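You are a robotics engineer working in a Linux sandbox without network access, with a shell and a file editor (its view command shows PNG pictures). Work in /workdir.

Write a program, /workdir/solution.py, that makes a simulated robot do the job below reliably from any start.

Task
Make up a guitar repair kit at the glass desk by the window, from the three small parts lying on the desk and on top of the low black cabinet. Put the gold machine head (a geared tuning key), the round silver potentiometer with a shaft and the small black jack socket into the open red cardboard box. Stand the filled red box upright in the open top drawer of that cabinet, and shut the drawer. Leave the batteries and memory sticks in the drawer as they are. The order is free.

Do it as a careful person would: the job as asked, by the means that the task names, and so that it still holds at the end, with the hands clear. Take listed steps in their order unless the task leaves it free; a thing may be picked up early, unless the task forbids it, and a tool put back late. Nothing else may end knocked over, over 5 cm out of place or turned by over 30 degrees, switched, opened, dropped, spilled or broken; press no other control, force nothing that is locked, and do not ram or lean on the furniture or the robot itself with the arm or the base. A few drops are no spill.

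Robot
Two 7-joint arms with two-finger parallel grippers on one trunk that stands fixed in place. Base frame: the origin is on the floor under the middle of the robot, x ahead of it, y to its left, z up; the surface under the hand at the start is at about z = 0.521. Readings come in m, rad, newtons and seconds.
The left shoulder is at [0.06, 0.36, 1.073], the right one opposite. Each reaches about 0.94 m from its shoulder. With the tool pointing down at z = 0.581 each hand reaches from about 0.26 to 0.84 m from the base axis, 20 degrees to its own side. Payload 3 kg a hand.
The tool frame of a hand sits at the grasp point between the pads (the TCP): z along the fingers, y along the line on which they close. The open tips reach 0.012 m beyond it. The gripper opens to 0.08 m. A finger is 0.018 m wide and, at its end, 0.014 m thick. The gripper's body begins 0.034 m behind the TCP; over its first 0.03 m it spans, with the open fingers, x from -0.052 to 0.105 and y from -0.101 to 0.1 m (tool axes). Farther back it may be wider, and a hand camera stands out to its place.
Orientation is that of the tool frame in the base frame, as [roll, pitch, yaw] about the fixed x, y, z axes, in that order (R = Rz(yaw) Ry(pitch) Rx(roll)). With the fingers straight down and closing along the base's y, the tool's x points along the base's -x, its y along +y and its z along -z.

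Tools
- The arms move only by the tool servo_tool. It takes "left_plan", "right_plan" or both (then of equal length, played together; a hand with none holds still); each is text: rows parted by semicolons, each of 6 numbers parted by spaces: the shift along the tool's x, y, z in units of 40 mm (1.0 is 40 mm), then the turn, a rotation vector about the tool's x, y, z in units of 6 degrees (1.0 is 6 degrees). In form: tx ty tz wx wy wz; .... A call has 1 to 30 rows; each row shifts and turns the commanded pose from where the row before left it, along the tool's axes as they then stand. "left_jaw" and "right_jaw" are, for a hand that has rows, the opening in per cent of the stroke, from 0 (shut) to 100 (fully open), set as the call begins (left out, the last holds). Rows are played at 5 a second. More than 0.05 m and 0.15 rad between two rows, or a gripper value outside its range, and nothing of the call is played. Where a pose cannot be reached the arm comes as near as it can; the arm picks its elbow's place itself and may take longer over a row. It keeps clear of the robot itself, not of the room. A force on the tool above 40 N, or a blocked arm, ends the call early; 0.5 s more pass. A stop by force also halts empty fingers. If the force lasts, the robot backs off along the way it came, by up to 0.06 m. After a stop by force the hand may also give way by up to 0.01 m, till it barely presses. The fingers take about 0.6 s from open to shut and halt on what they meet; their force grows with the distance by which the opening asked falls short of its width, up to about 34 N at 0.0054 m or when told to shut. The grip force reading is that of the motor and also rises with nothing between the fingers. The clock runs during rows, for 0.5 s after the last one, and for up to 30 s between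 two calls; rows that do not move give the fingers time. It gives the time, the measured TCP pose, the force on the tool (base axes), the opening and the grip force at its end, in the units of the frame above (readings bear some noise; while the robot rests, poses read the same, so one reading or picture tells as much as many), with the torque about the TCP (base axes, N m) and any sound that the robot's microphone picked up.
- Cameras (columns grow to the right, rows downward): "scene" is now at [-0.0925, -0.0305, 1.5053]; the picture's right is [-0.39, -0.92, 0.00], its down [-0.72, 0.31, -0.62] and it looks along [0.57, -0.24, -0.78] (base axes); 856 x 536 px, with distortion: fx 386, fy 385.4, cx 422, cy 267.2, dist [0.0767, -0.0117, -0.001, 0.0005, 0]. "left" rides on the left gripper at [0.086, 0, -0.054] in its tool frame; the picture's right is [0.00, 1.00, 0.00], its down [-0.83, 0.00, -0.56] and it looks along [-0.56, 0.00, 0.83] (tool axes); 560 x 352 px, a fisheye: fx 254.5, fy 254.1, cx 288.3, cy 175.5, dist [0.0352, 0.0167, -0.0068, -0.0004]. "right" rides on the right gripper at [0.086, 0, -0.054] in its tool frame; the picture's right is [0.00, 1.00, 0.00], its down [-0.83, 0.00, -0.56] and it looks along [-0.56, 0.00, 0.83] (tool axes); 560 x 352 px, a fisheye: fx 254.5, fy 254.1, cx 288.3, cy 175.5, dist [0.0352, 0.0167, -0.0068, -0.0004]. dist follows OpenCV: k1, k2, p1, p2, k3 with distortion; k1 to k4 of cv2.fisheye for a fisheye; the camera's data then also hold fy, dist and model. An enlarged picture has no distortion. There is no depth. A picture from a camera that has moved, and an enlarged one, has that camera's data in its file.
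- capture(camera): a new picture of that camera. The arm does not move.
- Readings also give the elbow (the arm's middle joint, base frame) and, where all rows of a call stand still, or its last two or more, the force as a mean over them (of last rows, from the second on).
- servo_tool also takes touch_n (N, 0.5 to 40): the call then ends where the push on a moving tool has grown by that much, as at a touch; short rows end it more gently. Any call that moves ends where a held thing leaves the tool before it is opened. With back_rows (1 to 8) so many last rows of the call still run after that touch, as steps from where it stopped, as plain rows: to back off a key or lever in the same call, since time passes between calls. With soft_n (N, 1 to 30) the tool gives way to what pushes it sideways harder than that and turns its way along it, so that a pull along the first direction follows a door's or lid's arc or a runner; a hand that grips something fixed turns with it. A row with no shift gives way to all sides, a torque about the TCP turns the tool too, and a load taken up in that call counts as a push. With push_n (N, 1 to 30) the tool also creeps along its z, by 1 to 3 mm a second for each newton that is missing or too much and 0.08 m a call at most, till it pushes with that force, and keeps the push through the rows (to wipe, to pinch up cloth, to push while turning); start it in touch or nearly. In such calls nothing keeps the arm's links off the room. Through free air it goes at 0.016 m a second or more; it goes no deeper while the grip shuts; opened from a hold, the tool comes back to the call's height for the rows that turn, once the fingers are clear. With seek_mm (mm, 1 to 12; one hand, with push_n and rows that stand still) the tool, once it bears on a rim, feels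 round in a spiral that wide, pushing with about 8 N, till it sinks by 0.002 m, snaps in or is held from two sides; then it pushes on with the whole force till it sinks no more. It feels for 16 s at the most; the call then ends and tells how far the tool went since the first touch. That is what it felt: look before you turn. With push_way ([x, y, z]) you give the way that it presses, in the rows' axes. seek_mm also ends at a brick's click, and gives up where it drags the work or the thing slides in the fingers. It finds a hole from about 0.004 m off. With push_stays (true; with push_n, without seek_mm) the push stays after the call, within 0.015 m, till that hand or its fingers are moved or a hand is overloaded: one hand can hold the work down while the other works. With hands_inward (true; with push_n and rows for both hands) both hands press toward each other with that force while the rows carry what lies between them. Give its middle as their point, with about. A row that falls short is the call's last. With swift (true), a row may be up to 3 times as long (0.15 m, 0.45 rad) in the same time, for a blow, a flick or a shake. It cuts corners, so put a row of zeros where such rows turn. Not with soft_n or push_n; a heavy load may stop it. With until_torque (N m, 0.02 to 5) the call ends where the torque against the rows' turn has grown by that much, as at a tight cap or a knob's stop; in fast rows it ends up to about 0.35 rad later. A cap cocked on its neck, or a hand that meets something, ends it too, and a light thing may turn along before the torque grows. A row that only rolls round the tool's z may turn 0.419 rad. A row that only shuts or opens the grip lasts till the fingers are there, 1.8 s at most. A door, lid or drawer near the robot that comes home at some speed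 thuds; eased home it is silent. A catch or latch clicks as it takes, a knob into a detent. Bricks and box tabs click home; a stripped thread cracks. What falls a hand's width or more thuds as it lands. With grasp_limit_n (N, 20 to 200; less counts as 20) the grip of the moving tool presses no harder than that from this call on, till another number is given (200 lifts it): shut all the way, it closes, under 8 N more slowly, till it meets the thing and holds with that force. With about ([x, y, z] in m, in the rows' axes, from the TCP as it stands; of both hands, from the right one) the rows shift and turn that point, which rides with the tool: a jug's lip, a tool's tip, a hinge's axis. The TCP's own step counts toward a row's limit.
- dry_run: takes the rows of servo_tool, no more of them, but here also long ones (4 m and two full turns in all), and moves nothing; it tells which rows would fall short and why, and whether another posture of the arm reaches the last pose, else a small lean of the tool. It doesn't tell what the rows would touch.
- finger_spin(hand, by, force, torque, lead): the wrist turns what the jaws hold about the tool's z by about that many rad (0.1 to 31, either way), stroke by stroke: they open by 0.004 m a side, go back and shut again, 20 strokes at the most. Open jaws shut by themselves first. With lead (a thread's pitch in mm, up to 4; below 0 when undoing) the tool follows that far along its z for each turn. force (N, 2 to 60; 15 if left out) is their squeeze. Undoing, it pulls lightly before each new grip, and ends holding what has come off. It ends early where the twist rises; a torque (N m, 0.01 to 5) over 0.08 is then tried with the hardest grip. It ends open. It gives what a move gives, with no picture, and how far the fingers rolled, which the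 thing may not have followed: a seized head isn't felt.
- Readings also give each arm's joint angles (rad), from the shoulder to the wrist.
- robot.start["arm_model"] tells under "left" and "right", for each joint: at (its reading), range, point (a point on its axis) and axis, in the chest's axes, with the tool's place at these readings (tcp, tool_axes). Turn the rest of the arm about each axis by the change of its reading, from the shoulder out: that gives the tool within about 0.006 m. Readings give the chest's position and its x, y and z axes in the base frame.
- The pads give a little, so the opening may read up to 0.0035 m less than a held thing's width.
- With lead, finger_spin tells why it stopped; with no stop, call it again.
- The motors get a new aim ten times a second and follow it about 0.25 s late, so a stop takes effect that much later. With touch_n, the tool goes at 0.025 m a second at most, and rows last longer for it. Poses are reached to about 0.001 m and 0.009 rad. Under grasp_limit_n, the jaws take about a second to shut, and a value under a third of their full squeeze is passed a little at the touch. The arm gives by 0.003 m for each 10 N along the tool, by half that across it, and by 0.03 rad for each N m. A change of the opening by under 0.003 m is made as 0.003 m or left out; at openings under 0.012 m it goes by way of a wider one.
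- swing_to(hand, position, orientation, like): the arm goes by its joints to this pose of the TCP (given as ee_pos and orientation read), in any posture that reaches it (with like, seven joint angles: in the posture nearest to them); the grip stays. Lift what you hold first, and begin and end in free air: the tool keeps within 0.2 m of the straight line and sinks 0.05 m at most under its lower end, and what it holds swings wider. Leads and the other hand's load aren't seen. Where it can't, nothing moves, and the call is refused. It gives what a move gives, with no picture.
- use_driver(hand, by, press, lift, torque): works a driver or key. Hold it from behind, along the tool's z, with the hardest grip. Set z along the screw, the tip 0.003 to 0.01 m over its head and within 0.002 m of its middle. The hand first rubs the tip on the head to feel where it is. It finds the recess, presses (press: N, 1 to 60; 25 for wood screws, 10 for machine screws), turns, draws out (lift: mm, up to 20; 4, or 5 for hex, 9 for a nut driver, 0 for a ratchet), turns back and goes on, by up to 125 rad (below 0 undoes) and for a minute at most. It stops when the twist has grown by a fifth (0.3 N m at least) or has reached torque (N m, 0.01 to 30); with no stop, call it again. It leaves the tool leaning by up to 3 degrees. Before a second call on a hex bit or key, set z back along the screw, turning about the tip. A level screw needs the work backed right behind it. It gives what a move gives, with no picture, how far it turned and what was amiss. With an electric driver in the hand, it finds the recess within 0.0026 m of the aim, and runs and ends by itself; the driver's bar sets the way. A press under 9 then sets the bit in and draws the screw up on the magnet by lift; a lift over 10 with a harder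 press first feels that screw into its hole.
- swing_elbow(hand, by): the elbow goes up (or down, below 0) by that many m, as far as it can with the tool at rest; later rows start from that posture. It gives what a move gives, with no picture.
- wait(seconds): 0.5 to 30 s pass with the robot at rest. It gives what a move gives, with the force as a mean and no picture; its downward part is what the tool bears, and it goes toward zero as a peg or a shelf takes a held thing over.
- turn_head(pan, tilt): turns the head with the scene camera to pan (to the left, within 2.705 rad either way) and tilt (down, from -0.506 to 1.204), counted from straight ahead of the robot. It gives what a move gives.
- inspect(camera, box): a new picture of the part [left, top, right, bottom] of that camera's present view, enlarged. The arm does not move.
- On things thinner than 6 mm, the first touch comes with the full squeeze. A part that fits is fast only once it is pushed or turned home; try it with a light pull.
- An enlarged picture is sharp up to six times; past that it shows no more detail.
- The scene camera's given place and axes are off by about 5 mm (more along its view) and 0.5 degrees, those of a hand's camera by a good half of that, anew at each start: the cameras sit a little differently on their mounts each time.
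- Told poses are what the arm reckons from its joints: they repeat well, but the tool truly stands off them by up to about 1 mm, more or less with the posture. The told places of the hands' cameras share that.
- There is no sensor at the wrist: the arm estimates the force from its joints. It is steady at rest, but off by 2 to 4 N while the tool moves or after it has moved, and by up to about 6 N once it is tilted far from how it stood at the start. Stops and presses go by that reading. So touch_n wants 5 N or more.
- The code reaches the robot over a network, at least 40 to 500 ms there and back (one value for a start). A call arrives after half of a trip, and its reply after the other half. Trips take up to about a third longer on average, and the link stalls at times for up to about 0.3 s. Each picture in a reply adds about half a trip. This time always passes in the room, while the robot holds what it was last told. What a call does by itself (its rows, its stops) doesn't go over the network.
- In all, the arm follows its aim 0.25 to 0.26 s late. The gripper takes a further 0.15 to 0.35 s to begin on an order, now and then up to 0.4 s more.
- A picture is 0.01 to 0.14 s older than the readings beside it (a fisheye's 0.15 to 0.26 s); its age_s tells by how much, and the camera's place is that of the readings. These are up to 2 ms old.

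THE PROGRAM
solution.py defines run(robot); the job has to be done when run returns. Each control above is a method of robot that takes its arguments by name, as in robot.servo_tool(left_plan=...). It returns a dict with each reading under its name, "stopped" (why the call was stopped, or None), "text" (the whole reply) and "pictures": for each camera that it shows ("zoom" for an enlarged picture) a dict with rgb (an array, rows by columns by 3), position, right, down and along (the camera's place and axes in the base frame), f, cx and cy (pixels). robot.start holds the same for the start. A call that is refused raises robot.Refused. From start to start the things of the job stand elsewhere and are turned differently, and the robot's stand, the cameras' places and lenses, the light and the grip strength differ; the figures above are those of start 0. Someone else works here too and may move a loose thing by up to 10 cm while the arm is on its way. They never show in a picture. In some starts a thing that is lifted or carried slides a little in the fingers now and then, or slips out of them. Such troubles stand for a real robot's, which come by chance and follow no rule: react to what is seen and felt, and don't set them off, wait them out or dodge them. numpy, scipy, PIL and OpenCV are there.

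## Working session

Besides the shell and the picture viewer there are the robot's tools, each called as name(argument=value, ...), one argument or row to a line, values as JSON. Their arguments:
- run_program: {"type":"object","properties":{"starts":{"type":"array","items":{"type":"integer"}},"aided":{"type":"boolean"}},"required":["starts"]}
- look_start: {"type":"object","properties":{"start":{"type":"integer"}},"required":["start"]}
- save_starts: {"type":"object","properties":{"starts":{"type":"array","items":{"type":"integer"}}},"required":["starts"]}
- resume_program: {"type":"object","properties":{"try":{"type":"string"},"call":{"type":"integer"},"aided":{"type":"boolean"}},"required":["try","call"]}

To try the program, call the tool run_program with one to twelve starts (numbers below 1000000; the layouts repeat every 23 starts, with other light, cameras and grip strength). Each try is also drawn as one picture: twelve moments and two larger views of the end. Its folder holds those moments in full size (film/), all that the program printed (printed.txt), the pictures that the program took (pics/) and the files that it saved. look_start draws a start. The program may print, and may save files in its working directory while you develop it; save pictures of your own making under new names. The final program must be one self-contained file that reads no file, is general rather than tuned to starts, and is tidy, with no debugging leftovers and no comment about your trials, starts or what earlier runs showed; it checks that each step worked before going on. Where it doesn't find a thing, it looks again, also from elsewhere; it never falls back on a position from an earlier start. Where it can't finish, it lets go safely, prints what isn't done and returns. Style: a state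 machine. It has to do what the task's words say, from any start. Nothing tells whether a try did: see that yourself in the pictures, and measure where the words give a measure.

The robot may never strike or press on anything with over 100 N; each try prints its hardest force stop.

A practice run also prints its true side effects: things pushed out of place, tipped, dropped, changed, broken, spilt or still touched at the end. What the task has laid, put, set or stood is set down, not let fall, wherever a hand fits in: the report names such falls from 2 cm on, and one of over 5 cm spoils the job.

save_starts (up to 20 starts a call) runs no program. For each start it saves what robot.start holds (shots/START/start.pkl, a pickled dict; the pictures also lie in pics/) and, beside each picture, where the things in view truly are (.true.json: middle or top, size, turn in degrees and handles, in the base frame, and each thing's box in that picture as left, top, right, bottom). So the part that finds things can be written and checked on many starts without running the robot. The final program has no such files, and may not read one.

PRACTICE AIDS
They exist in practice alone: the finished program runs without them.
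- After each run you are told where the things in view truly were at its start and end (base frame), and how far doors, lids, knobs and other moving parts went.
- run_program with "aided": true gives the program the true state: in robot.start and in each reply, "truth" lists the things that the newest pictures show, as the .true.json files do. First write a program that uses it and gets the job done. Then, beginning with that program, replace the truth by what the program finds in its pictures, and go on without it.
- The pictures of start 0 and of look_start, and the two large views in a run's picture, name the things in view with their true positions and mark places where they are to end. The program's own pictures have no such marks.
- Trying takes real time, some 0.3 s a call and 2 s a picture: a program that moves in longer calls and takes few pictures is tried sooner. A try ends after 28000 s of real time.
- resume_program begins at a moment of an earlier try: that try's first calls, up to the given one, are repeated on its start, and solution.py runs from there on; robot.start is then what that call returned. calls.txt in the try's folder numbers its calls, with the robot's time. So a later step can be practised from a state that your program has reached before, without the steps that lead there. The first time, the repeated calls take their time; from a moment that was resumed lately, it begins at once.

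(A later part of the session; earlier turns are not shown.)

```bash
cd /workdir/dev; cat src/00* src/10* src/20* src/30*
```

```text
"""Make up a guitar repair kit: three small parts into the red box, the box into the drawer, the drawer shut.

The furniture, the box and the parts are found by matching edge models of them to the pictures. Grips and
ways are planned with the arms' own model and kept clear of the room. A state machine runs the job, checks
every step, and looks again whenever something has moved, slipped or was not found.
"""
import copy
import math
from collections import namedtuple
from dataclasses import dataclass, replace
from functools import cached_property
from operator import attrgetter

import cv2
import numpy as np
from scipy import ndimage
from scipy.sparse.csgraph import dijkstra
from scipy.spatial import ConvexHull
from scipy.spatial.transform import Rotation

# ---------------------------------------------------------------- geometry

UP = np.array([0.0, 0.0, 1.0])


def unit(v):
    v = np.asarray(v, float)
    return v / np.maximum(np.linalg.norm(v, axis=-1, keepdims=True), 1e-12)


def turn(axis, angle):
    """Rotation matrices about an axis, for one angle or many."""
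    return Rotation.from_rotvec(unit(axis) * np.asarray(angle, float)[..., None]).as_matrix()


def pose(R=np.eye(3), p=(0, 0, 0)):
    """Homogeneous transforms, one or many."""
    R, p = np.asarray(R, float), np.asarray(p, float)
    T = np.zeros(np.broadcast_shapes(R.shape[:-2], p.shape[:-1]) + (4, 4))
    T[..., :3, :3], T[..., :3, 3], T[..., 3, 3] = R, p, 1
    return T


def level(heading, p):
    return pose(turn(UP, heading), p)


def apply(T, points):
    """Points moved by one transform, or by each of many."""
    moved = np.asarray(points, float) @ np.swapaxes(T[..., :3, :3], -1, -2)
    return moved + (T[:3, 3] if T.ndim == 2 else T[..., None, :3, 3])


def shifted(T, by):
    return pose(T[..., :3, :3], T[..., :3, 3] + by)


def heading_of(v):
    return math.atan2(v[1], v[0])


def grid(*axes):
    """Every combination of the given values, one to a row."""
    return np.stack(np.meshgrid(*axes, indexing="ij"), -1).reshape(-1, len(axes)).astype(float)


def tool_axes(heading, tilt=0.0):
    """Fingers down and the camera looking toward `heading`; `tilt` leans the fingers that way."""
    return turn(UP, heading) @ turn([0, -1, 0], tilt) @ np.diag([-1.0, 1.0, -1.0])


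def between(A, B, step, angle=0.12):
    """Poses along the straight way from A (left out) to B."""
    spin = Rotation.from_matrix(A[:3, :3].T @ B[:3, :3]).as_rotvec()
    shift = B[:3, 3] - A[:3, 3]
    n = math.ceil(max(np.linalg.norm(shift) / step, np.linalg.norm(spin) / angle, 1))
    s = np.arange(1, n + 1)[:, None] / n
    return pose(A[:3, :3] @ Rotation.from_rotvec(s * spin).as_matrix(), A[:3, 3] + s * shift)


def gap(A, B):
    return float(np.linalg.norm(A[:3, 3] - B[:3, 3]))


def swivel(A, B):
    """The angle between two orientations, for one pair or many."""
    return np.arccos(np.clip((np.sum(A[..., :3, :3] * B[..., :3, :3], (-1, -2)) - 1) / 2, -1, 1))


def slab(x0, x1, y0, y1, z0, z1, frame=np.eye(4), radius=0.0):
    """An obstacle: a box in `frame`, grown all round by `radius`."""
    low, high = np.array([x0, y0, z0]), np.array([x1, y1, z1])
    return frame @ pose(p=(low + high) / 2), (high - low) / 2, radius


def capsule(a, b, radius, frame=np.eye(4)):
    a, b = apply(frame, [a, b])
    length = np.linalg.norm(b - a)
    R = Rotation.align_vectors([b - a], [UP])[0].as_matrix() if length > 1e-6 else np.eye(3)
    return slab(0, 0, 0, 0, 0, length, pose(R, a), radius)


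def grown(obstacles, by):
    return [(frame, half, radius + by) for frame, half, radius in obstacles]


def clearance(balls, obstacles):
    """Least distance from each set of balls (x, y, z, radius) to the obstacles."""
    least = np.full(balls.shape[:-2], np.inf)
    for frame, half, radius in obstacles:
        out = np.abs((balls[..., :3] - frame[:3, 3]) @ frame[:3, :3]) - half
        depth = np.minimum(np.maximum(np.maximum(out[..., 0], out[..., 1]), out[..., 2]), 0)
        out = np.maximum(out, 0)
        distance = np.sqrt(np.einsum("...i,...i", out, out)) + depth - radius - balls[..., 3]
        least = np.minimum(least, distance.min(-1))
    return least


def in_sight(eyes, spots, obstacles):
    """Whether the lines from the spots up to the eyes pass all obstacles."""
    ways = np.atleast_2d(eyes - spots)
    steps = np.minimum(np.linspace(0.02, 0.6, 60), 0.8 * np.linalg.norm(ways, axis=1, keepdims=True))
    points = np.atleast_2d(spots)[:, None] + unit(ways)[:, None] * steps[..., None]
    return clearance(np.insert(points, 3, 0, axis=2), obstacles) > 0.003


def carried(T, balls):
    centres = apply(T, balls[:, :3])
    return np.concatenate([centres, np.broadcast_to(balls[:, 3:], centres.shape[:-1] + (1,))], -1)


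# ---------------------------------------------------------------- pictures

def sample(image, uv):
    """Image values at pixel positions; zero outside."""
    flat = np.clip(uv, -9, 9999).astype(np.float32).reshape(-1, uv.shape[-2], 2)
    return cv2.remap(image, flat, None, cv2.INTER_LINEAR).reshape(uv.shape[:-1] + image.shape[2:])


def smooth(image, sigma):
    return cv2.GaussianBlur(image, (0, 0), sigma) if sigma > 0.3 else image


def redness(rgb):
    r, g, b = np.moveaxis(rgb, -1, 0)
    return np.clip(((r - np.maximum(g, b)) / (r + 15) - 0.25) / 0.15, 0, 1) * (g - b < 0.3 * (r - b))


def goldness(rgb):
    r, g, b = np.moveaxis(rgb, -1, 0)
    return np.clip(((g - b) / (r + 15) - 0.14) / 0.12, 0, 1) * (r > g)


class Image:
    """Edge measurements on anything that has `rgb`, `valid`, `eye` and `project`."""

    @cached_property
    def tensor(self):
        """Doubled edge direction (two layers) and edge power of each pixel."""
        soft = smooth(255 * (np.float32(self.rgb) / 255) ** 0.7, 1.0)
        gx, gy = cv2.Sobel(soft, -1, 1, 0, scale=0.125), cv2.Sobel(soft, -1, 0, 1, scale=0.125)
        xx, yy, xy = (gx * gx).mean(2), (gy * gy).mean(2), (gx * gy).mean(2)
        return np.dstack([xx - yy, 2 * xy, xx + yy]) * self.valid[..., None]

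    @cached_property
    def grain(self):
        return float(np.median(self.tensor[..., 2][self.valid])) if self.valid.any() else 1.0

    @cached_property
    def edges(self):
        """Edge directions, of unit strength on every clear edge whatever its contrast."""
        peak = cv2.dilate(np.ascontiguousarray(self.tensor[..., 2]), np.ones((5, 5), np.uint8))
        return self.tensor[..., :2] / (peak + 0.5 + 4 * self.grain)[..., None]

    @cached_property
    def sharp(self):
        """The tensor, near 1 on strong and crisp edges and near 0 on faint or soft ones."""
        return self.tensor / (self.tensor[..., 2:] + 6 + 12 * self.grain)

    def strokes(self, points, along):
        """Pixels of edge points, and the doubled directions that `edges` should show there."""
        uv = self.project(points)
        d = unit(self.project(points + 1e-4 * along) - uv)
        return uv, np.stack([d[..., 1] ** 2 - d[..., 0] ** 2, -2 * d[..., 0] * d[..., 1]], -1)

    def support(self, poses, points, along, blur):
        """How well the picture shows each edge point, for each of many poses."""
        uv, wanted = self.strokes(apply(poses, points), along @ np.swapaxes(poses[..., :3, :3], -1, -2))
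        return (sample(smooth(self.edges, blur), uv) * wanted).sum(-1)


class View(Image):
    """A picture with its camera's model."""

    def __init__(self, picture):
        self.rgb = picture["rgb"]
        self.eye = np.array(picture["position"], float)
        self.axes = np.array([picture[k] for k in ("right", "down", "along")], float)
        self.focal = np.array([picture["f"], picture.get("fy", picture["f"])], float)
        self.middle = np.array([picture["cx"], picture["cy"]], float)
        self.model, self.dist = picture.get("model"), picture.get("dist")
        self.size = np.array(self.rgb.shape[1::-1])
        self.valid = np.ones(self.rgb.shape[:2], bool)

    def project(self, points):
        p, k = (np.asarray(points, float) - self.eye) @ self.axes.T, self.dist
        if self.model == "fisheye":
            r = np.maximum(np.hypot(p[..., :1], p[..., 1:2]), 1e-9)
            t = np.minimum(np.arctan2(r, p[..., 2:]), 1.6)
            xy = p[..., :2] / r * t * np.polyval([k[3], k[2], k[1], k[0], 1], t * t)
        else:
            xy = p[..., :2] / np.maximum(p[..., 2:], 1e-3)
            if self.model:
                s = np.minimum((xy * xy).sum(-1, keepdims=True), 3.0)
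                skew = np.array([k[3], k[2]])
                xy = xy * (np.polyval([k[4], k[1], k[0], 1], s) + 2 * (xy @ skew)[..., None]) + s * skew
        return xy * self.focal + self.middle

    def moved(self, T):
        """The same camera after a rigid motion."""
        view = copy.copy(self)
        view.eye, view.axes = apply(T, self.eye), self.axes @ T[:3, :3].T
        return view

    def shows(self, points, border=3):
        uv = self.project(points)
        return ((uv > border) & (uv < self.size - 1 - border)).all(-1)

    def mask(self, balls):
        """Mark what lies behind these balls as not seen."""
        free = np.uint8(self.valid)
        for *centre, radius in balls:
            ray = centre - self.eye
            if np.linalg.norm(ray) > 1.2 * radius and ray @ self.axes[2] > 0:
                ring = turn(ray, np.arange(12) * np.pi / 6) @ unit(np.cross(ray, self.axes[0] + 0.01))
                outline = np.clip(self.project(centre + ring * radius), -9999, 9999)
                cv2.fillConvexPoly(free, cv2.convexHull(np.int32(outline)), 0)
        self.valid = free > 0
        return self


class Plan(Image):
    """A square of a picture, redrawn as it falls on the level plane through `centre`."""

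    def __init__(self, view, centre, radius, cell):
        self.eye, self.centre, self.cell = view.eye, np.array(centre, float), cell
        self.half = n = round(radius / cell)
        self.points = self.centre + cell * np.dstack(np.meshgrid(np.arange(-n, n + 1), np.arange(-n, n + 1), [0]))
        uv = view.project(self.points)
        self.valid = cv2.erode(sample(np.float32(view.valid), uv), np.ones((7, 7), np.uint8)) > 0.99
        pixels = np.minimum(*(np.linalg.norm(step, axis=2) for step in np.gradient(uv, axis=(0, 1))))[self.valid]
        self.rgb = sample(smooth(np.float32(view.rgb), min(0.4 * np.median(pixels), 6) if pixels.size else 0), uv)

    def project(self, points):
        ray = points - self.eye
        hit = self.eye[:2] + ray[..., :2] * (self.centre[2] - self.eye[2]) / np.minimum(ray[..., 2:], -1e-3)
        return (hit - self.centre[:2]) / self.cell + self.half

    def peaks(self, score, apart, least):
        """Places of the local maxima of a map, the strongest first."""
        top = (score == ndimage.maximum_filter(score, round(apart / self.cell))) & (score > least)
        return self.points[top][np.argsort(-score[top])]

    def clutter(self):
        """How much more sharp detail of all directions lies on a small part's area than round it."""
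        near = smooth(self.sharp, 0.008 / self.cell)
        return near[..., 2] - np.hypot(near[..., 0], near[..., 1]) - 0.7 * smooth(self.sharp[..., 2], 0.025 / self.cell)


def nudged(T, moves):
    """T shifted along x and y and turned about the vertical, by each row of `moves`."""
    return level(moves[:, 2], T[:3, 3] + moves * [1, 1, 0]) @ pose(T[:3, :3])


def moves_within(*spans, steps=7):
    return grid(*(np.linspace(-s, s, steps) for s in spans))


# ---------------------------------------------------------------- the things of the job

def block(x0, x1, y0, y1, z0, z1):
    """Corners of a block, given in mm."""
    return grid([x0, x1], [y0, y1], [z0, z1]) / 1000


def rod(a, b, radius):
    """Corners of a round rod from a to b, given in mm."""
    a, b = np.array(a, float), np.array(b, float)
    ring = turn(b - a, np.arange(16) * np.pi / 8) @ [radius, 0, 0]
    return np.r_[a + ring, b + ring] / 1000


class Shape:
    """A rigid thing made of convex solids, as it looks and as it lies."""

    def __init__(self, name, solids, lines=(), paint=None, spacing=0.001):
        self.name, self.paint, self.spacing = name, paint, spacing
        self.corners = np.vstack(solids)
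        self.radius = float(np.linalg.norm(np.ptp(self.corners, axis=0))) / 2
        hulls = [ConvexHull(corners) for corners in solids]
        self.planes = [np.unique(hull.equations.round(6), axis=0) for hull in hulls]
        cones = np.vstack([np.concatenate([hull.points[hull.simplices], np.tile(hull.points.mean(0), (hull.nsimplex, 1, 1))], 1)
                           for hull in hulls])
        self.middle = np.average(cones.mean(1), 0, np.abs(np.linalg.det(cones[:, :3] - cones[:, 3:])))
        edges = [(np.array(a) / 1000, np.array(b) / 1000, UP, UP, True) for a, b in lines]
        skin = []
        for hull in hulls:
            for i, (triangle, normal) in enumerate(zip(hull.points[hull.simplices], hull.equations[:, :3])):
                n = math.ceil(np.linalg.norm(np.ptp(triangle, axis=0)) / spacing)
                mix = np.array([[a, b, n - a - b] for a in range(n + 1) for b in range(n + 1 - a)]) / n
                skin.append(np.c_[mix @ triangle, np.tile(normal, (len(mix), 1))])
                for k, j in enumerate(hull.neighbors[i]):
                    other = hull.equations[j, :3]
                    if i < j and normal @ other < 0.995:
                        edges.append((*np.delete(triangle, k, 0), normal, other, normal @ other < 0.6))
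        rows = []
        for a, b, left, right, sharp in edges:
            n = max(1, round(np.linalg.norm(b - a) / spacing))
            rows += [np.r_[a + (b - a) * (i + 0.5) / n, unit(b - a), left, right, sharp] for i in range(n)]
        rows, skin = self.outside(np.array(rows)), self.outside(np.vstack(skin))
        self.points, self.along, self.left, self.right, sharp = np.split(rows, [3, 6, 9, 12], axis=1)
        self.sharp = sharp[:, 0] > 0
        cells = np.c_[skin[:, :3] / (2 * spacing), skin[:, 3:] * 3].round()
        self.skin, self.normals = np.split(skin[np.unique(cells, axis=0, return_index=True)[1]], 2, axis=1)
        self.rests = self.resting_poses()

    def outside(self, rows):
        for planes in self.planes:
            rows = rows[(rows[:, :3] @ planes[:, :3].T + planes[:, 3]).max(1) > -3e-4]
        return rows

    def resting_poses(self):
        """The ways in which it can lie on a level surface, standing upright first."""
        planes = np.unique(ConvexHull(self.corners).equations.round(6), axis=0)
        heights = -(planes[:, :3] @ self.middle + planes[:, 3])
        downs = [-UP]
        for down, height in sorted(zip(planes[:, :3], heights), key=lambda face: face[1]):
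            foot = self.middle + height * down
            if (planes[:, :3] @ foot + planes[:, 3]).max() < 2e-4 and max(down @ d for d in downs) < 0.9:
                downs.append(down)
        rests = [Rotation.align_vectors([-UP], [down])[0].as_matrix() for down in downs]
        return [pose(R, [*-(R @ self.middle)[:2], -(self.corners @ R[2]).min()]) for R in rests]

    def crossing(self, starts, ways):
        """Where lines first enter and last leave it, in lengths of their directions."""
        first, last = np.inf, -np.inf
        for planes in self.planes:
            rate = ways @ planes[:, :3].T + 1e-12
            cross = -(starts @ planes[:, :3].T + planes[:, 3] + 3e-4) / rate
            enter, leave = np.where(rate < 0, cross, -np.inf).max(-1), np.where(rate > 0, cross, np.inf).min(-1)
            first = np.minimum(first, np.where(enter < leave, enter, np.inf))
            last = np.maximum(last, np.where(enter < leave, leave, -np.inf))
        return first, last

    def outline(self, T, eye):
        """Points and directions, in its own frame, of the edges that show at pose T."""
        eye = (eye - T[:3, 3]) @ T[:3, :3]
        sight = eye - self.points
        left, right = (sight * self.left).sum(1) > 0, (sight * self.right).sum(1) > 0
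        seen = np.flatnonzero((left != right) | (left & self.sharp))
        seen = seen[self.crossing(self.points[seen], sight[seen])[1] <= 0]
        return self.points[seen], self.along[seen]

    def likeness(self, image, T):
        """How well an image shows it at pose T: by crisp edges, by its colour and by calm surroundings."""
        points, along = self.outline(T, image.eye)
        valid = np.float32(image.valid)
        seen = sample(valid, image.project(apply(T, points))).mean()
        crisp = (image.support(T, points, along, 0.8) - image.support(T, points, along, 7)).mean() / max(seen, 0.6)
        eye = (image.eye - T[:3, 3]) @ T[:3, :3]
        uv = image.project(apply(T, self.skin[(unit(eye - self.skin) * self.normals).sum(1) > 0.15]))
        colours = sample(np.float32(image.rgb), uv)[sample(valid, uv) > 0.5]
        if len(colours) < 10:
            return 0.0
        figure = cv2.fillConvexPoly(np.ones(valid.shape, np.uint8), cv2.convexHull(np.int32(uv)), 0)
        away, detail = cv2.distanceTransform(figure, cv2.DIST_L2, 3), image.sharp[..., 2]
        busy = detail[(away > 7) & (away < 33)].mean() / max(detail[away < 3].mean(), 0.01)
        return float(max(crisp, 0) * self.paint(colours) * np.clip(1.2 - busy, 0.3, 1))

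    def polish(self, image, T, span):
        """The best level shift and turn of pose T."""
        for scale, blur in ((1, 2.0), (0.5, 1.2), (0.2, 0.8)):
            poses = nudged(T, scale * moves_within(span, span, span / self.radius * 1.3))
            T = poses[image.support(poses, *self.outline(T, image.eye), blur).mean(1).argmax()]
        return T

    def match(self, view, spot, span, rests):
        """The likeliest pose within `span` of a spot on a surface, with its score."""
        top = self.corners[:, 2].max()
        centre = spot + UP * (top if self is BOX else 0.01)
        slope = np.linalg.norm((view.eye - centre)[:2]) / max(view.eye[2] - centre[2], 0.03)
        radius = span + self.radius * (1.2 + min(slope, 2.5))
        rough = Plan(view, centre, radius, 0.8 * self.spacing)
        edges, n = smooth(rough.edges, 1.5), round(span / rough.cell)
        shifts = np.lib.stride_tricks.sliding_window_view(np.pad(edges, ((n, n), (n, n), (0, 0))),
                                                          (2 * n + 1, 2 * n + 1), (0, 1))[..., ::2, ::2]
        guesses = []
        for rest in rests:
            for T in level(np.arange(0, np.pi if self is BOX and rest is self.rests[0] else 2 * np.pi, 0.13), spot) @ rest:
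                points, along = self.outline(T, view.eye)
                uv, wanted = rough.strokes(apply(T, points), along @ T[:3, :3].T)
                u, v = np.clip(uv.round().astype(int), 0, 2 * rough.half).T
                scores = np.tensordot(np.float32(wanted), shifts[v, u], 2) / len(u)
                row, column = np.unravel_index(scores.argmax(), scores.shape)
                guesses.append((scores[row, column], shifted(T, rough.cell * np.array([2 * column - n, 2 * row - n, 0]))))
        fine = Plan(view, centre, radius, 0.45 * self.spacing)
        guesses.sort(key=lambda guess: -guess[0])
        poses = [self.polish(fine, T, 3 * self.spacing) for _, T in guesses[:4 + len(rests)]]
        return max(((self.likeness(fine, T), T) for T in poses), key=lambda found: found[0])


def is_red(colours):
    return min(1.0, 0.4 + 3 * redness(colours).mean())


def is_gold(colours):
    return min(1.4, 0.3 + 2.5 * goldness(colours).mean())


def is_plain(colours):
    return min(1.0, 1.4 - goldness(colours).mean() - redness(colours).mean())


BOX_HEIGHT = 0.078
BOX = Shape("red box", [np.r_[block(-69.5, 69.5, -32, 32, 0, 46), block(-63.5, 63.5, -27, 27, 77, 78)]],
            paint=is_red, spacing=0.003)
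MACHINE_HEAD = Shape("machine head", [block(-8.6, 8.6, 3, 21, 0, 11), rod([0, 11.8, 5], [0, 11.8, 35.3], 2.9),
                                      rod([0, -12, 6], [0, 6, 6], 1.5), block(-8.3, 8.3, -20.5, -8.5, 4, 8.5)],
                     paint=is_gold)
POTENTIOMETER = Shape("potentiometer", [rod([0, 2.5, 0], [0, 2.5, 11.3], 11.6), block(-9.1, 9.1, -14.7, -4, 8.2, 10.5),
                                        rod([0, 2.5, 10], [0, 2.5, 18], 4.5), rod([0, 2.5, 11], [0, 2.5, 29.7], 3)],
                      paint=is_plain)
JACK_SOCKET = Shape("jack socket", [block(-9, 9, -7.8, 16, 0, 15.3), rod([0, -16.2, 7.5], [0, 0, 7.5], 6.3)],
                    [([-7.8, y + side, 16.1], [7.8, y + side, 16.1]) for y in (12.8, 6.6, -1.5) for side in (-1.6, 1.6)],
                    paint=is_plain)
PARTS = (JACK_SOCKET, POTENTIOMETER, MACHINE_HEAD)
SURE, LIKELY = 0.18, 0.10
Sighting = namedtuple("Sighting", "score pose thing")
score_of = attrgetter("score")


class Thing:
    """What is known of the box or of a part."""

    def __init__(self, shape):
        self.shape, self.name = shape, shape.name
        self.pose = None
        self.spot = None
        self.rests = shape.rests[:1]
        self.guess = None
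        self.empty_spots = []
        self.failed_grips = []
        self.packed = self.given_up = False

    def found_at(self, T):
        self.pose, self.guess = T, None
        self.spot = np.r_[apply(T, self.shape.middle)[:2], apply(T, self.shape.corners)[:, 2].min()]

    def may_have_fallen(self):
        self.pose = None
        self.rests = self.rests if self.shape is BOX else self.shape.rests

    def obstacle(self):
        return slab(*np.c_[self.shape.corners.min(0), self.shape.corners.max(0)].ravel(), self.pose)
```

```bash
cd /workdir/dev; cat src/40* src/50* src/60*
```

```text
# ---------------------------------------------------------------- arms

JAW_STROKE = 0.08
WRIST_BACK, WRIST_SIDE = 0.207, 0.088
STRETCH = 0.7187
FINGERTIP = 0.012
CARRY_GAP = 0.014
JOINT_EFFORT = np.array([1, 1, 0.8, 0.8, 0.4, 0.4, 0.25])
FINGER = np.r_[grid([-0.006, 0.006], [0.003, 0.011], [0.009], [0.003]),
               grid([-0.003, 0.003], [0.007], [0.002, -0.006], [0.007]),
               grid([-0.005, 0.005], [0.014], [-0.015], [0.006]),
               grid([-0.006, 0.006], [0.019], [-0.023, -0.031], [0.006])]
PALM = np.r_[grid([-0.012, 0.012], np.linspace(-0.093, 0.093, 17), [-0.043], [0.009]),
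             grid([0], np.linspace(-0.08, 0.08, 7), [-0.068, -0.095], [0.029]),
             grid([-0.045], [-0.012, 0.012], [-0.056, -0.078], [0.013]),
             [[0.092, 0, -0.06, 0.022], [0.065, 0, -0.075, 0.012], [0.04, 0, -0.088, 0.012],
              [0, 0, -0.14, 0.052], [0, -0.085, -0.12, 0.022], [0, 0.085, -0.12, 0.022],
              [0.04, -0.04, -0.135, 0.036], [0.04, 0.04, -0.135, 0.036]]]
PLATFORM = [slab(-0.6, 0.17, -0.48, 0.48, 0, 0.75), capsule([-0.2, 0, 0.7], [-0.17, 0, 1.5], 0.12)]


def finger_balls(opening):
    """Balls (x, y, z, radius) that fill the fingers, in the tool frame."""
    finger = FINGER + [0, opening / 2, 0, 0]
    return np.r_[finger, finger * [1, -1, 1, 1]]


def hand_balls(opening):
    return np.r_[finger_balls(opening), PALM]


class Arm:
    """Kinematics and bulk of one arm."""

    def __init__(self, name, start):
        model = start["arm_model"][name]
        chest = pose(np.array(start["chest axes"]).T, start["chest position"])
        self.name, self.side = name, 1 if name == "left" else -1
        self.zero = np.array(model["at"])
        self.low, self.high = (np.array(model["range"]) + [0.06, -0.06]).T
        self.pivots = apply(chest, model["point"])
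        self.axes = unit(np.array(model["axis"]) @ chest[:3, :3].T)
        self.tool = chest @ pose(Rotation.from_matrix(np.array(model["tool_axes"]).T).as_matrix(), model["tcp"])
        self.shoulder = self.pivots[0]
        shoulder, _, upper, elbow, wrist, _, flange = self.pivots
        fore = self.axes[4] * np.sign(self.axes[4] @ (wrist - elbow))
        bulge = -self.side * self.axes[5]
        self.links = [
            (2, np.array([[*(shoulder + s * (upper - shoulder)), 0.075] for s in (0.5, 0.75, 1.0)]
                         + [[*(elbow + s * self.axes[3]), 0.07] for s in (-0.05, 0.05)])),
            (4, np.array([[*(wrist - s * fore), 0.07] for s in (0.38, 0.31, 0.24)]
                         + [[*(wrist - s * fore + b * bulge), r] for s, b, r in
                            ((0.18, 0.04, 0.06), (0.12, 0.07, 0.05), (0.06, 0.08, 0.05), (0, 0.075, 0.06), (0, 0, 0.06))])),
            (5, np.array([[*(flange - s * self.tool[:3, 2]), 0.058] for s in (0.08, 0.14)]))]

    def motions(self, q):
        """The rigid motion of each link away from the model's posture."""
        T, out = np.eye(4), []
        for pivot, axis, angle in zip(self.pivots, self.axes, np.moveaxis(q - self.zero, -1, 0)):
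            K = np.cross(np.eye(3), axis)
            R = np.eye(3) + np.sin(angle)[..., None, None] * K + (1 - np.cos(angle))[..., None, None] * (K @ K)
            T = T @ pose(R, pivot - R @ pivot)
            out.append(T)
        return out

    def forward(self, q):
        return self.motions(q)[-1] @ self.tool

    def balls(self, q, in_hand):
        motions = self.motions(q)
        return np.concatenate([carried(motions[i], balls) for i, balls in self.links]
                              + [carried(motions[-1] @ self.tool, in_hand)], -2)

    def seed(self, targets):
        """Elbow-up postures from which to solve for the targets."""
        away = targets[:, :3, 3] - self.shoulder
        bearing = np.arctan2(away[:, 1], away[:, 0])
        q = np.tile([0.0, 0.4, 0.0, 1.7, 0.0, 0.8, 0.0], (len(targets), 1))
        q[:, 0] = -self.side * bearing
        roll = self.side * (np.arctan2(-targets[:, 0, 1], targets[:, 1, 1]) - bearing)
        middle = (self.low[6] + self.high[6]) / 2
        q[:, 6] = (roll - middle + np.pi) % (2 * np.pi) - np.pi + middle
        return np.clip(q, self.low, self.high)

    def solve(self, targets, q=None, rounds=60):
        """Joint angles for many tool poses, and whether each is reached."""
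        tidy = 0.15 if q is None else 0.0
        q = self.seed(targets) if q is None else np.broadcast_to(q, (len(targets), 7)).copy()
        weight = np.array([1, 1, 1, 0.2, 0.2, 0.2])
        for i in range(rounds):
            motions = self.motions(q)
            T = motions[-1] @ self.tool
            spin = Rotation.from_matrix(targets[:, :3, :3] @ T[:, :3, :3].transpose(0, 2, 1)).as_rotvec()
            error = np.c_[targets[:, :3, 3] - T[:, :3, 3], spin] * weight
            miss = np.linalg.norm(error, axis=1)
            if miss.max() < 2e-4 and not tidy:
                break
            axes = np.stack([M[:, :3, :3] @ a for M, a in zip(motions, self.axes)], 1)
            pivots = np.stack([apply(M, p[None])[:, 0] for M, p in zip(motions, self.pivots)], 1)
            J = (np.concatenate([np.cross(axes, T[:, None, :3, 3] - pivots), axes], 2) * weight).transpose(0, 2, 1)
            wish = -q * [0, 0, 1, 0, 0.3, 0, 0] * (tidy if i < rounds - 25 else 0)
            damping = (1e-5 + 0.05 * np.minimum(miss, 0.2))[:, None, None] * np.eye(6)
            for _ in range(2):
                rest = error[..., None] - J @ wish[..., None]
                step = wish + (J.transpose(0, 2, 1) @ np.linalg.solve(J @ J.transpose(0, 2, 1) + damping, rest))[..., 0]
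                stuck = ((q <= self.low) & (step < 0)) | ((q >= self.high) & (step > 0))
                if not stuck.any():
                    break
                J, wish = J * ~stuck[:, None], wish * ~stuck
            step *= np.minimum(1, 0.4 / (np.abs(step).max(1, keepdims=True) + 1e-9))
            q = np.clip(q + step, self.low, self.high)
        return q, miss < 8e-4

    def shortfall(self, targets):
        """How far each pose lies beyond the stretched arm (below 0: within)."""
        local = np.einsum("...ji,...j->...i", targets[..., :3, :3], self.shoulder - targets[..., :3, 3])
        local[..., 2] += WRIST_BACK
        local[..., :2] -= WRIST_SIDE * unit(local[..., :2])
        return np.linalg.norm(local, axis=-1) - STRETCH

    def skeleton(self, q):
        """The whole arm as an obstacle to the other one."""
        motions = self.motions(q)
        spine = [apply(motions[i], self.pivots[i]) for i in (0, 3, 4, 6)] + [self.forward(q)[:3, 3]]
        return [capsule(a, b, radius) for a, b, radius in zip(spine, spine[1:], (0.09, 0.1, 0.11, 0.11))]

    def workable(self, ways, in_hand, obstacles):
        """For many short ways of the tool: the posture in which each starts, and its least clearance."""
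        first, least = np.zeros((len(ways), 7)), np.full(len(ways), -1.0)
        near = np.flatnonzero((self.shortfall(ways) < 0).all(1))
        if len(near):
            q, least[near] = None, np.inf
            for i in range(ways.shape[1]):
                q, reached = self.solve(ways[near, i], q)
                least[near] = np.minimum(least[near], np.where(reached, clearance(self.balls(q, in_hand), obstacles), -1))
                first[near] = q if i == 0 else first[near]
        return first, least

    def track(self, poses, q):
        """The postures in which the arm follows the poses from posture q, or None if it can't."""
        path = [q]
        for T in poses:
            (q,), (reached,) = self.solve(T[None], q, 25)
            if not reached or np.abs(q - path[-1]).max() > 0.6:
                return None
            path.append(q)

    def carriage(self, q, line, in_hand, obstacles):
        """Tool poses that take a load from posture q along a line, lifted just clear of what is under it; or None."""
        start, goal = self.forward(q), line[-1]
        heights = min(start[2, 3], goal[2, 3]) + np.arange(0, 0.3, 0.006)
        trials = shifted(line[:, None], (heights - line[:, 2, 3:])[..., None] * UP)
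        room = np.minimum(clearance(carried(trials, in_hand), obstacles), CARRY_GAP)
        least = ndimage.maximum_filter1d(heights[(room - 0.02 * heights).argmax(1)], 3)
        least = np.r_[start[2, 3], least, goal[2, 3]]
        arch = np.minimum(np.maximum.accumulate(least), np.maximum.accumulate(least[::-1])[::-1])
        stops = np.r_[start[None], line, goal[None]]
        stops[1:-1, 2, 3] = arch[1:-1]
        poses = np.vstack([between(A, B, 0.022, 0.11) for A, B in zip(stops, stops[1:])])
        path = self.track(poses, q)
        if path is None:
            return None
        room = clearance(self.balls(path, in_hand), obstacles)
        return poses if room.min() > min(0.002, room[0] - 0.002, room[-1] - 0.002) else None

    def route(self, start, goal, in_hand, obstacles):
        """Postures between which straight joint moves keep clear of the obstacles, or None."""
        ends = np.array([start, goal])
        margin = min(0.03, 0.8 * clearance(self.balls(ends, in_hand), obstacles).min() - 0.001)
        ring = [pose(tool_axes(bearing), self.shoulder + [reach * math.cos(bearing), reach * math.sin(bearing), rise])
                for bearing in np.radians(np.arange(-110, 111, 22)) for reach, rise in ((0.36, 0.03), (0.5, -0.05), (0.6, -0.14))]
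        nodes = [ends, self.solve(np.array(ring))[0]]
        nodes[1][:, 6] = ends[:, 6].mean()
        for q, T in zip(ends, self.forward(ends)):
            inward = unit((self.shoulder - T[:3, 3]) * [1, 1, 0])
            nodes.append(self.solve(shifted(T, grid([0, 0.08, 0.16], [0.01, 0.06, 0.14]) @ [inward, UP]), q)[0])
        nodes = np.vstack(nodes)
        usable = clearance(self.balls(nodes, in_hand), obstacles) >= margin
        cost = (np.linalg.norm((nodes[:, None] - nodes) * JOINT_EFFORT, axis=2) + 0.2) * np.outer(usable, usable)
        for _ in range(400):
            before, chain = dijkstra(cost, indices=1, return_predecessors=True)[1], [0]
            if before[0] < 0:
                return None
            while chain[-1] != 1:
                chain.append(before[chain[-1]])
            blocked = [(a, b) for a, b in zip(chain, chain[1:]) if clearance(self.balls(
                np.linspace(nodes[a], nodes[b], round(25 * cost[a, b])), in_hand), obstacles).min() < margin]
            if not blocked:
                return nodes[chain]
            for a, b in blocked:
                cost[a, b] = cost[b, a] = 0
        return None
# ---------------------------------------------------------------- the room

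# Room frame: on the floor under the middle of the cabinet's front edge, x toward the window, y to the left.
DESK_Z, CABINET_Z, DRAWER_Z, FRONT_Z = 0.750, 0.690, 0.521, 0.666
DESK_TOP = (-0.133, 0.452, 0.224, 1.185)
CABINET_TOP = (0.0, 0.441, -0.179, 0.179)
ROOM_EDGES = np.array([[[x0, y0, z], [x1, y1, z]] for x0, y0, x1, y1, z in (
    (0, -0.179, 0, 0.179, CABINET_Z), (0, 0.179, 0.44, 0.179, CABINET_Z), (0, -0.179, 0.40, -0.179, CABINET_Z),
    (0.441, 0.04, 0.441, 0.179, CABINET_Z), (-0.133, 0.224, 0.35, 0.224, DESK_Z), (0.452, 0.5, 0.452, 1.1, DESK_Z),
    (-0.133, 0.224, -0.133, 0.66, DESK_Z), (-0.133, 0.66, -0.133, 1.1, DESK_Z),
    (-0.2, 0.156, -0.01, 0.156, 0.648), (-0.2, -0.156, -0.01, -0.156, 0.648))])
DRAWER_EDGES = np.array([[[x, -0.17, FRONT_Z], [x, 0.17, FRONT_Z]] for x in (0.002, 0.02)]
                        + [[[0.002, y, 0.5], [0.002, y, FRONT_Z]] for y in (-0.174, 0.174)]
                        + [[[0.02, y, 0.648], [0.36, y, 0.648]] for y in (-0.156, 0.156)])
TILE = 0.18


def dotted(lines):
    """Points along straight lines, and the direction at each."""
    runs = [np.linspace(a, b, round(np.linalg.norm(b - a) / 0.008)) for a, b in lines]
    return np.vstack(runs), np.vstack([np.tile(unit(run[-1] - run[0]), (len(run), 1)) for run in runs])


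class Room:
    """Where the furniture stands, and how far the drawer is open."""

    def __init__(self, views):
        self.frame, self.lead = self.register(views)
        self.refine(views, 0.02)
        self.opening = self.measure_drawer(views)

    @staticmethod
    def register(views):
        """The room frame whose level edges fit the views best, and by how much it beats all others."""
        cell, radius, fields = 0.005, 1.6, {}
        for z in set(ROOM_EDGES[:, 0, 2]):
            plans = [Plan(view, [0, 0, z], radius, cell) for view in views]
            fields[z] = smooth(np.float32(sum(plan.edges for plan in plans) * min(1, 3 / len(views))), 1.0)
        points, n = plans[0].points * [1, 1, 0], plans[0].half
        guesses = []
        for heading in np.radians(np.arange(-180, 180, 1.5)):
            spin = cv2.getRotationMatrix2D((n, n), math.degrees(heading), 1)
            facing = np.float32([math.cos(2 * heading), math.sin(2 * heading)])
            turned = {z: cv2.warpAffine(field @ facing, spin, points.shape[:2]) for z, field in fields.items()}
            score = np.where(points[..., 0] > 0, 0, np.float32(-9))
            for a, b in ROOM_EDGES:
                size = np.maximum(1, np.abs(b - a)[:2] / cell).astype(int)
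                line = cv2.blur(turned[a[2]], tuple(size)) * (1 if size[1] > size[0] else -1)
                score += np.roll(np.minimum(line, 0.6), -np.round((a + b)[1::-1] / 2 / cell).astype(int), (0, 1))
            best = np.unravel_index(score.argmax(), score.shape)
            guesses.append((score[best], level(heading, turn(UP, heading) @ points[best])))
        score, frame = max(guesses, key=lambda guess: guess[0])
        return frame, score - max(s for s, T in guesses if np.abs(T - frame).max() > 0.08)

    def refine(self, views, span):
        points, along = dotted(ROOM_EDGES)
        for scale, blur in ((1, 2.0), (0.4, 1.2), (0.15, 0.8)):
            poses = nudged(self.frame, scale * moves_within(span, span, 1.5 * span))
            self.frame = poses[sum(view.support(poses, points, along, blur).sum(1) for view in views).argmax()]

    def measure_drawer(self, views):
        points, along = dotted(DRAWER_EDGES)
        openings = np.arange(0, 0.36, 0.002)[:, None]
        poses = self.frame @ pose(p=openings * [-1, 0, 0])
        support = sum(view.support(poses, points, along, 0.8) for view in views) - 0.04 * len(views)
        return float(openings[(support * (points[:, 0] - openings < 0.003)).sum(1).argmax(), 0])

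    def local(self, points):
        return apply(np.linalg.inv(self.frame), points)

    def surfaces(self):
        """Bounds and height of every surface on which a thing may lie."""
        return [(DESK_TOP, DESK_Z), (CABINET_TOP, CABINET_Z), ((0.02 - self.opening, 0.0, -0.149, 0.149), DRAWER_Z)]

    def inset(self, points, height):
        """How far the points lie inside the bounds of the surface at about this height."""
        bounds = min(self.surfaces(), key=lambda surface: abs(surface[1] - height))[0]
        x, y = np.moveaxis(self.local(points)[..., :2], -1, 0)
        return np.min([x - bounds[0], bounds[1] - x, y - bounds[2], bounds[3] - y], 0)

    def lanes(self, start, goal):
        """Straight and bowed lines of poses from start to goal, first those that keep best over the surfaces."""
        line = between(start, goal, 0.018, 0.1)
        aside = np.sin(np.pi * np.arange(1, len(line) + 1) / len(line))[:, None] * unit(np.cross((goal - start)[:3, 3], UP))
        lines = [shifted(line, bow * min(gap(start, goal), 0.4) * aside) for bow in (0, 0.12, -0.12, 0.25, -0.25, 0.4, -0.4)]

        def risk(poses):
            points = poses[:, :3, 3]
            inset = np.max([self.inset(points, z) for _, z in self.surfaces()], 0)
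            return np.linalg.norm(np.diff(points, axis=0), axis=1) @ (1 + 4 * np.exp(-inset[1:] / 0.04))

        return sorted(lines, key=risk)

    def under(self, point):
        """The spot below a point on the nearest surface."""
        return np.r_[point[:2], max((z for _, z in self.surfaces()), key=lambda z: self.inset(point, z))]

    def tiles(self):
        """Spots whose surroundings cover the surfaces between them."""
        spots = [grid(*(low + (np.arange(n) + 0.5) * (high - low) / n for low, high in (bounds[:2], bounds[2:])
                        for n in [math.ceil((high - low) / (2 * TILE))]), [z]) for bounds, z in self.surfaces()]
        return apply(self.frame, np.vstack(spots))

    def fixtures(self):
        """What stands on and beside the surfaces: lamp, tape dispenser, vase, shelf, wall, screen."""
        F = self.frame
        return [slab(0.2, 0.3, 0.352, 0.452, 0.7, 0.775, F, 0.022), capsule([0.25, 0.402, 0.78], [0.25, 0.402, 1.13], 0.015, F),
                capsule([0.25, 0.09, 1.095], [0.25, 0.75, 1.16], 0.018, F), capsule([0.25, 0.78, 1.15], [0.25, 0.84, 1.15], 0.07, F),
                slab(0.25, 0.42, 0.27, 0.34, 0.7, 0.84, F), slab(0.31, 0.365, -0.052, 0.002, 0.69, 0.8, F, 0.02),
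                slab(0.298, 0.376, -0.064, 0.014, 0.77, 0.93, F, 0.02), capsule([0.335, -0.03, 1.07], [0.335, -0.03, 1.3], 0.13, F),
                slab(0.028, 0.066, -0.277, -0.236, 0, 1.6, F), slab(0.028, 0.5, -1.2, -0.236, 0, 0.815, F),
                slab(0.028, 0.5, -1.2, -0.27, 0, 1.6, F), slab(0.46, 1.0, -2, 2, 0, 2.5, F), slab(-0.6, 0.5, 1.3, 2.0, 0, 1.5, F)]

    def furniture(self):
        F = self.frame
        return [slab(*DESK_TOP, 0, DESK_Z, F), slab(*CABINET_TOP, 0, CABINET_Z, F), slab(-0.9, 0.46, 1.05, 2.0, 0, 0.77, F)]

    def drawer(self, opening=None):
        """Front, handle, walls and floor of the drawer."""
        F = self.frame @ pose(p=[-(self.opening if opening is None else opening), 0, 0])
        return [slab(0.002, 0.02, -0.174, 0.174, 0.498, FRONT_Z, F), slab(-0.025, 0.002, -0.05, 0.07, 0.615, 0.635, F),
                slab(0.02, 0.4, 0.149, 0.162, 0.5, 0.648, F), slab(0.02, 0.4, -0.162, -0.149, 0.5, 0.648, F),
                slab(0.02, 0.4, -0.15, 0.15, 0.5, DRAWER_Z, F), slab(0.28, 0.4, -0.15, 0.15, 0.5, DRAWER_Z + 0.025, F)]
# ---------------------------------------------------------------- the robot

class Setback(Exception):
    """A step did not work out; the job goes on from a fresh look."""


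class Machine:
    """The robot with its latest readings, its cameras and its two hands."""

    def __init__(self, robot):
        self.robot, self.now = robot, robot.start
        self.hands = [Hand(self, name) for name in ("left", "right")]
        self.head = View(robot.start["pictures"]["scene"])

    def act(self, tool, **arguments):
        """Make a call that gives readings; returns why it was stopped, if it was."""
        self.now = getattr(self.robot, tool)(**arguments)
        return self.now["stopped"]

    def unveiled(self, picture):
        """A view in which the robot's own arms are marked as hiding what is behind them."""
        shoulders = [[*hand.shoulder - drop * UP, 0.115] for hand in self.hands for drop in (0, 0.15)]
        return View(picture).mask(np.vstack([shoulders] + [hand.balls(hand.joints, hand.bulk()) for hand in self.hands]))

    def capture(self, camera):
        return self.unveiled(self.robot.capture(camera=camera)["pictures"][camera])

    def turn_head(self, pan, tilt):
        self.act("turn_head", pan=float(np.clip(pan, -2.7, 2.7)), tilt=float(np.clip(tilt, -0.5, 1.2)))
        self.head = self.capture("scene")
        return self.head

    def picture_of(self, centre, radius, hand=None):
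        """The sharpest view of a ball in the room, from a hand or else from the head."""
        if hand:
            self.act("wait", seconds=0.5)
        elif unit(centre - self.head.eye) @ self.head.axes[2] < 0.92:
            x, y, z = centre - self.head.eye
            self.turn_head(math.atan2(y, x), math.atan2(-z, math.hypot(x, y)))
        name, lens = (hand.name, hand.camera()) if hand else ("scene", self.head)
        uv = lens.project(centre + grid([-1, 0, 1], [-1, 0, 1], [-0.015, 0.045]) * [radius, radius, 1])
        low, high = np.clip([uv.min(0), uv.max(0)], 0, lens.size).round()
        if (high - low).min() < 12 or (high - low).max() > 0.6 * lens.size[0]:
            return self.capture(name)
        return self.unveiled(self.robot.inspect(camera=name, box=[int(v) for v in (*low, *high)])["pictures"]["zoom"])


class Hand(Arm):
    """One arm as it stands and moves."""

    def __init__(self, machine, name):
        super().__init__(name, machine.now)
        self.machine, self.load, self.way_out = machine, None, None
        self.lens = View(machine.now["pictures"][name]).moved(np.linalg.inv(self.pose))

    def reading(self, key):
        return np.array(self.machine.now[f"{self.name}_{key}"], float)

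    @property
    def pose(self):
        return pose(Rotation.from_euler("xyz", self.reading("orientation")).as_matrix(), self.reading("ee_pos"))

    @property
    def joints(self):
        return self.reading("joint angles")

    @property
    def opening(self):
        return float(self.reading("grip_width"))

    def camera(self):
        return self.lens.moved(self.pose)

    def bulk(self):
        """Balls that fill the gripper and what it holds."""
        return np.r_[hand_balls(self.opening), self.load.balls if self.load else np.zeros((0, 4))]

    def holds(self):
        return self.load is not None and self.opening > max(0.002, self.load.width - 0.015)

    def effort(self, q):
        return np.linalg.norm((q - self.joints) * JOINT_EFFORT, axis=-1)

    def play(self, rows, **options):
        plan = "; ".join(" ".join(f"{v:.5f}" for v in row) for row in rows)
        return self.machine.act("servo_tool", **{f"{self.name}_plan": plan}, **options)

    def follow(self, poses, **options):
        """Move the tool through the poses; returns why it stopped early, if it did."""
        chain = np.r_[self.pose[None], poses]
        steps = np.linalg.inv(chain[:-1]) @ chain[1:]
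        rows = np.c_[steps[:, :3, 3] / 0.04, Rotation.from_matrix(steps[:, :3, :3]).as_rotvec(degrees=True) / 6]
        for batch in np.array_split(rows, math.ceil(len(rows) / 30)):
            stopped = self.play(batch, **options)
            if stopped:
                return stopped
        return None

    def move(self, target, step=0.02, **options):
        return self.follow(between(self.pose, target, step), **options)

    def set_jaws(self, opening, **options):
        jaw = {f"{self.name}_jaw": float(np.clip(100 * opening / JAW_STROKE, 0, 100))}
        self.play(np.zeros((1, 6)), **jaw, **options)

    def travel(self, goal, obstacles):
        """Go through free air to a posture."""
        route = self.route(self.joints, goal, self.bulk(), obstacles)
        if route is None:
            raise Setback(f"the {self.name} arm has no clear way")
        for a, b in zip(route, route[1:]):
            for q in np.linspace(a, b, math.ceil(np.linalg.norm((b - a) * JOINT_EFFORT) / 0.5 + 1e-9) + 1)[1:]:
                T = self.forward(q)
                try:
                    stopped = self.machine.act("swing_to", hand=self.name, position=T[:3, 3].tolist(), like=q.tolist(),
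                                               orientation=Rotation.from_matrix(T[:3, :3]).as_euler("xyz").tolist())
                except self.machine.robot.Refused:
                    stopped = self.move(T)
                if stopped or gap(self.pose, T) > 0.02:
                    raise Setback(f"the {self.name} arm was held up on its way")
```

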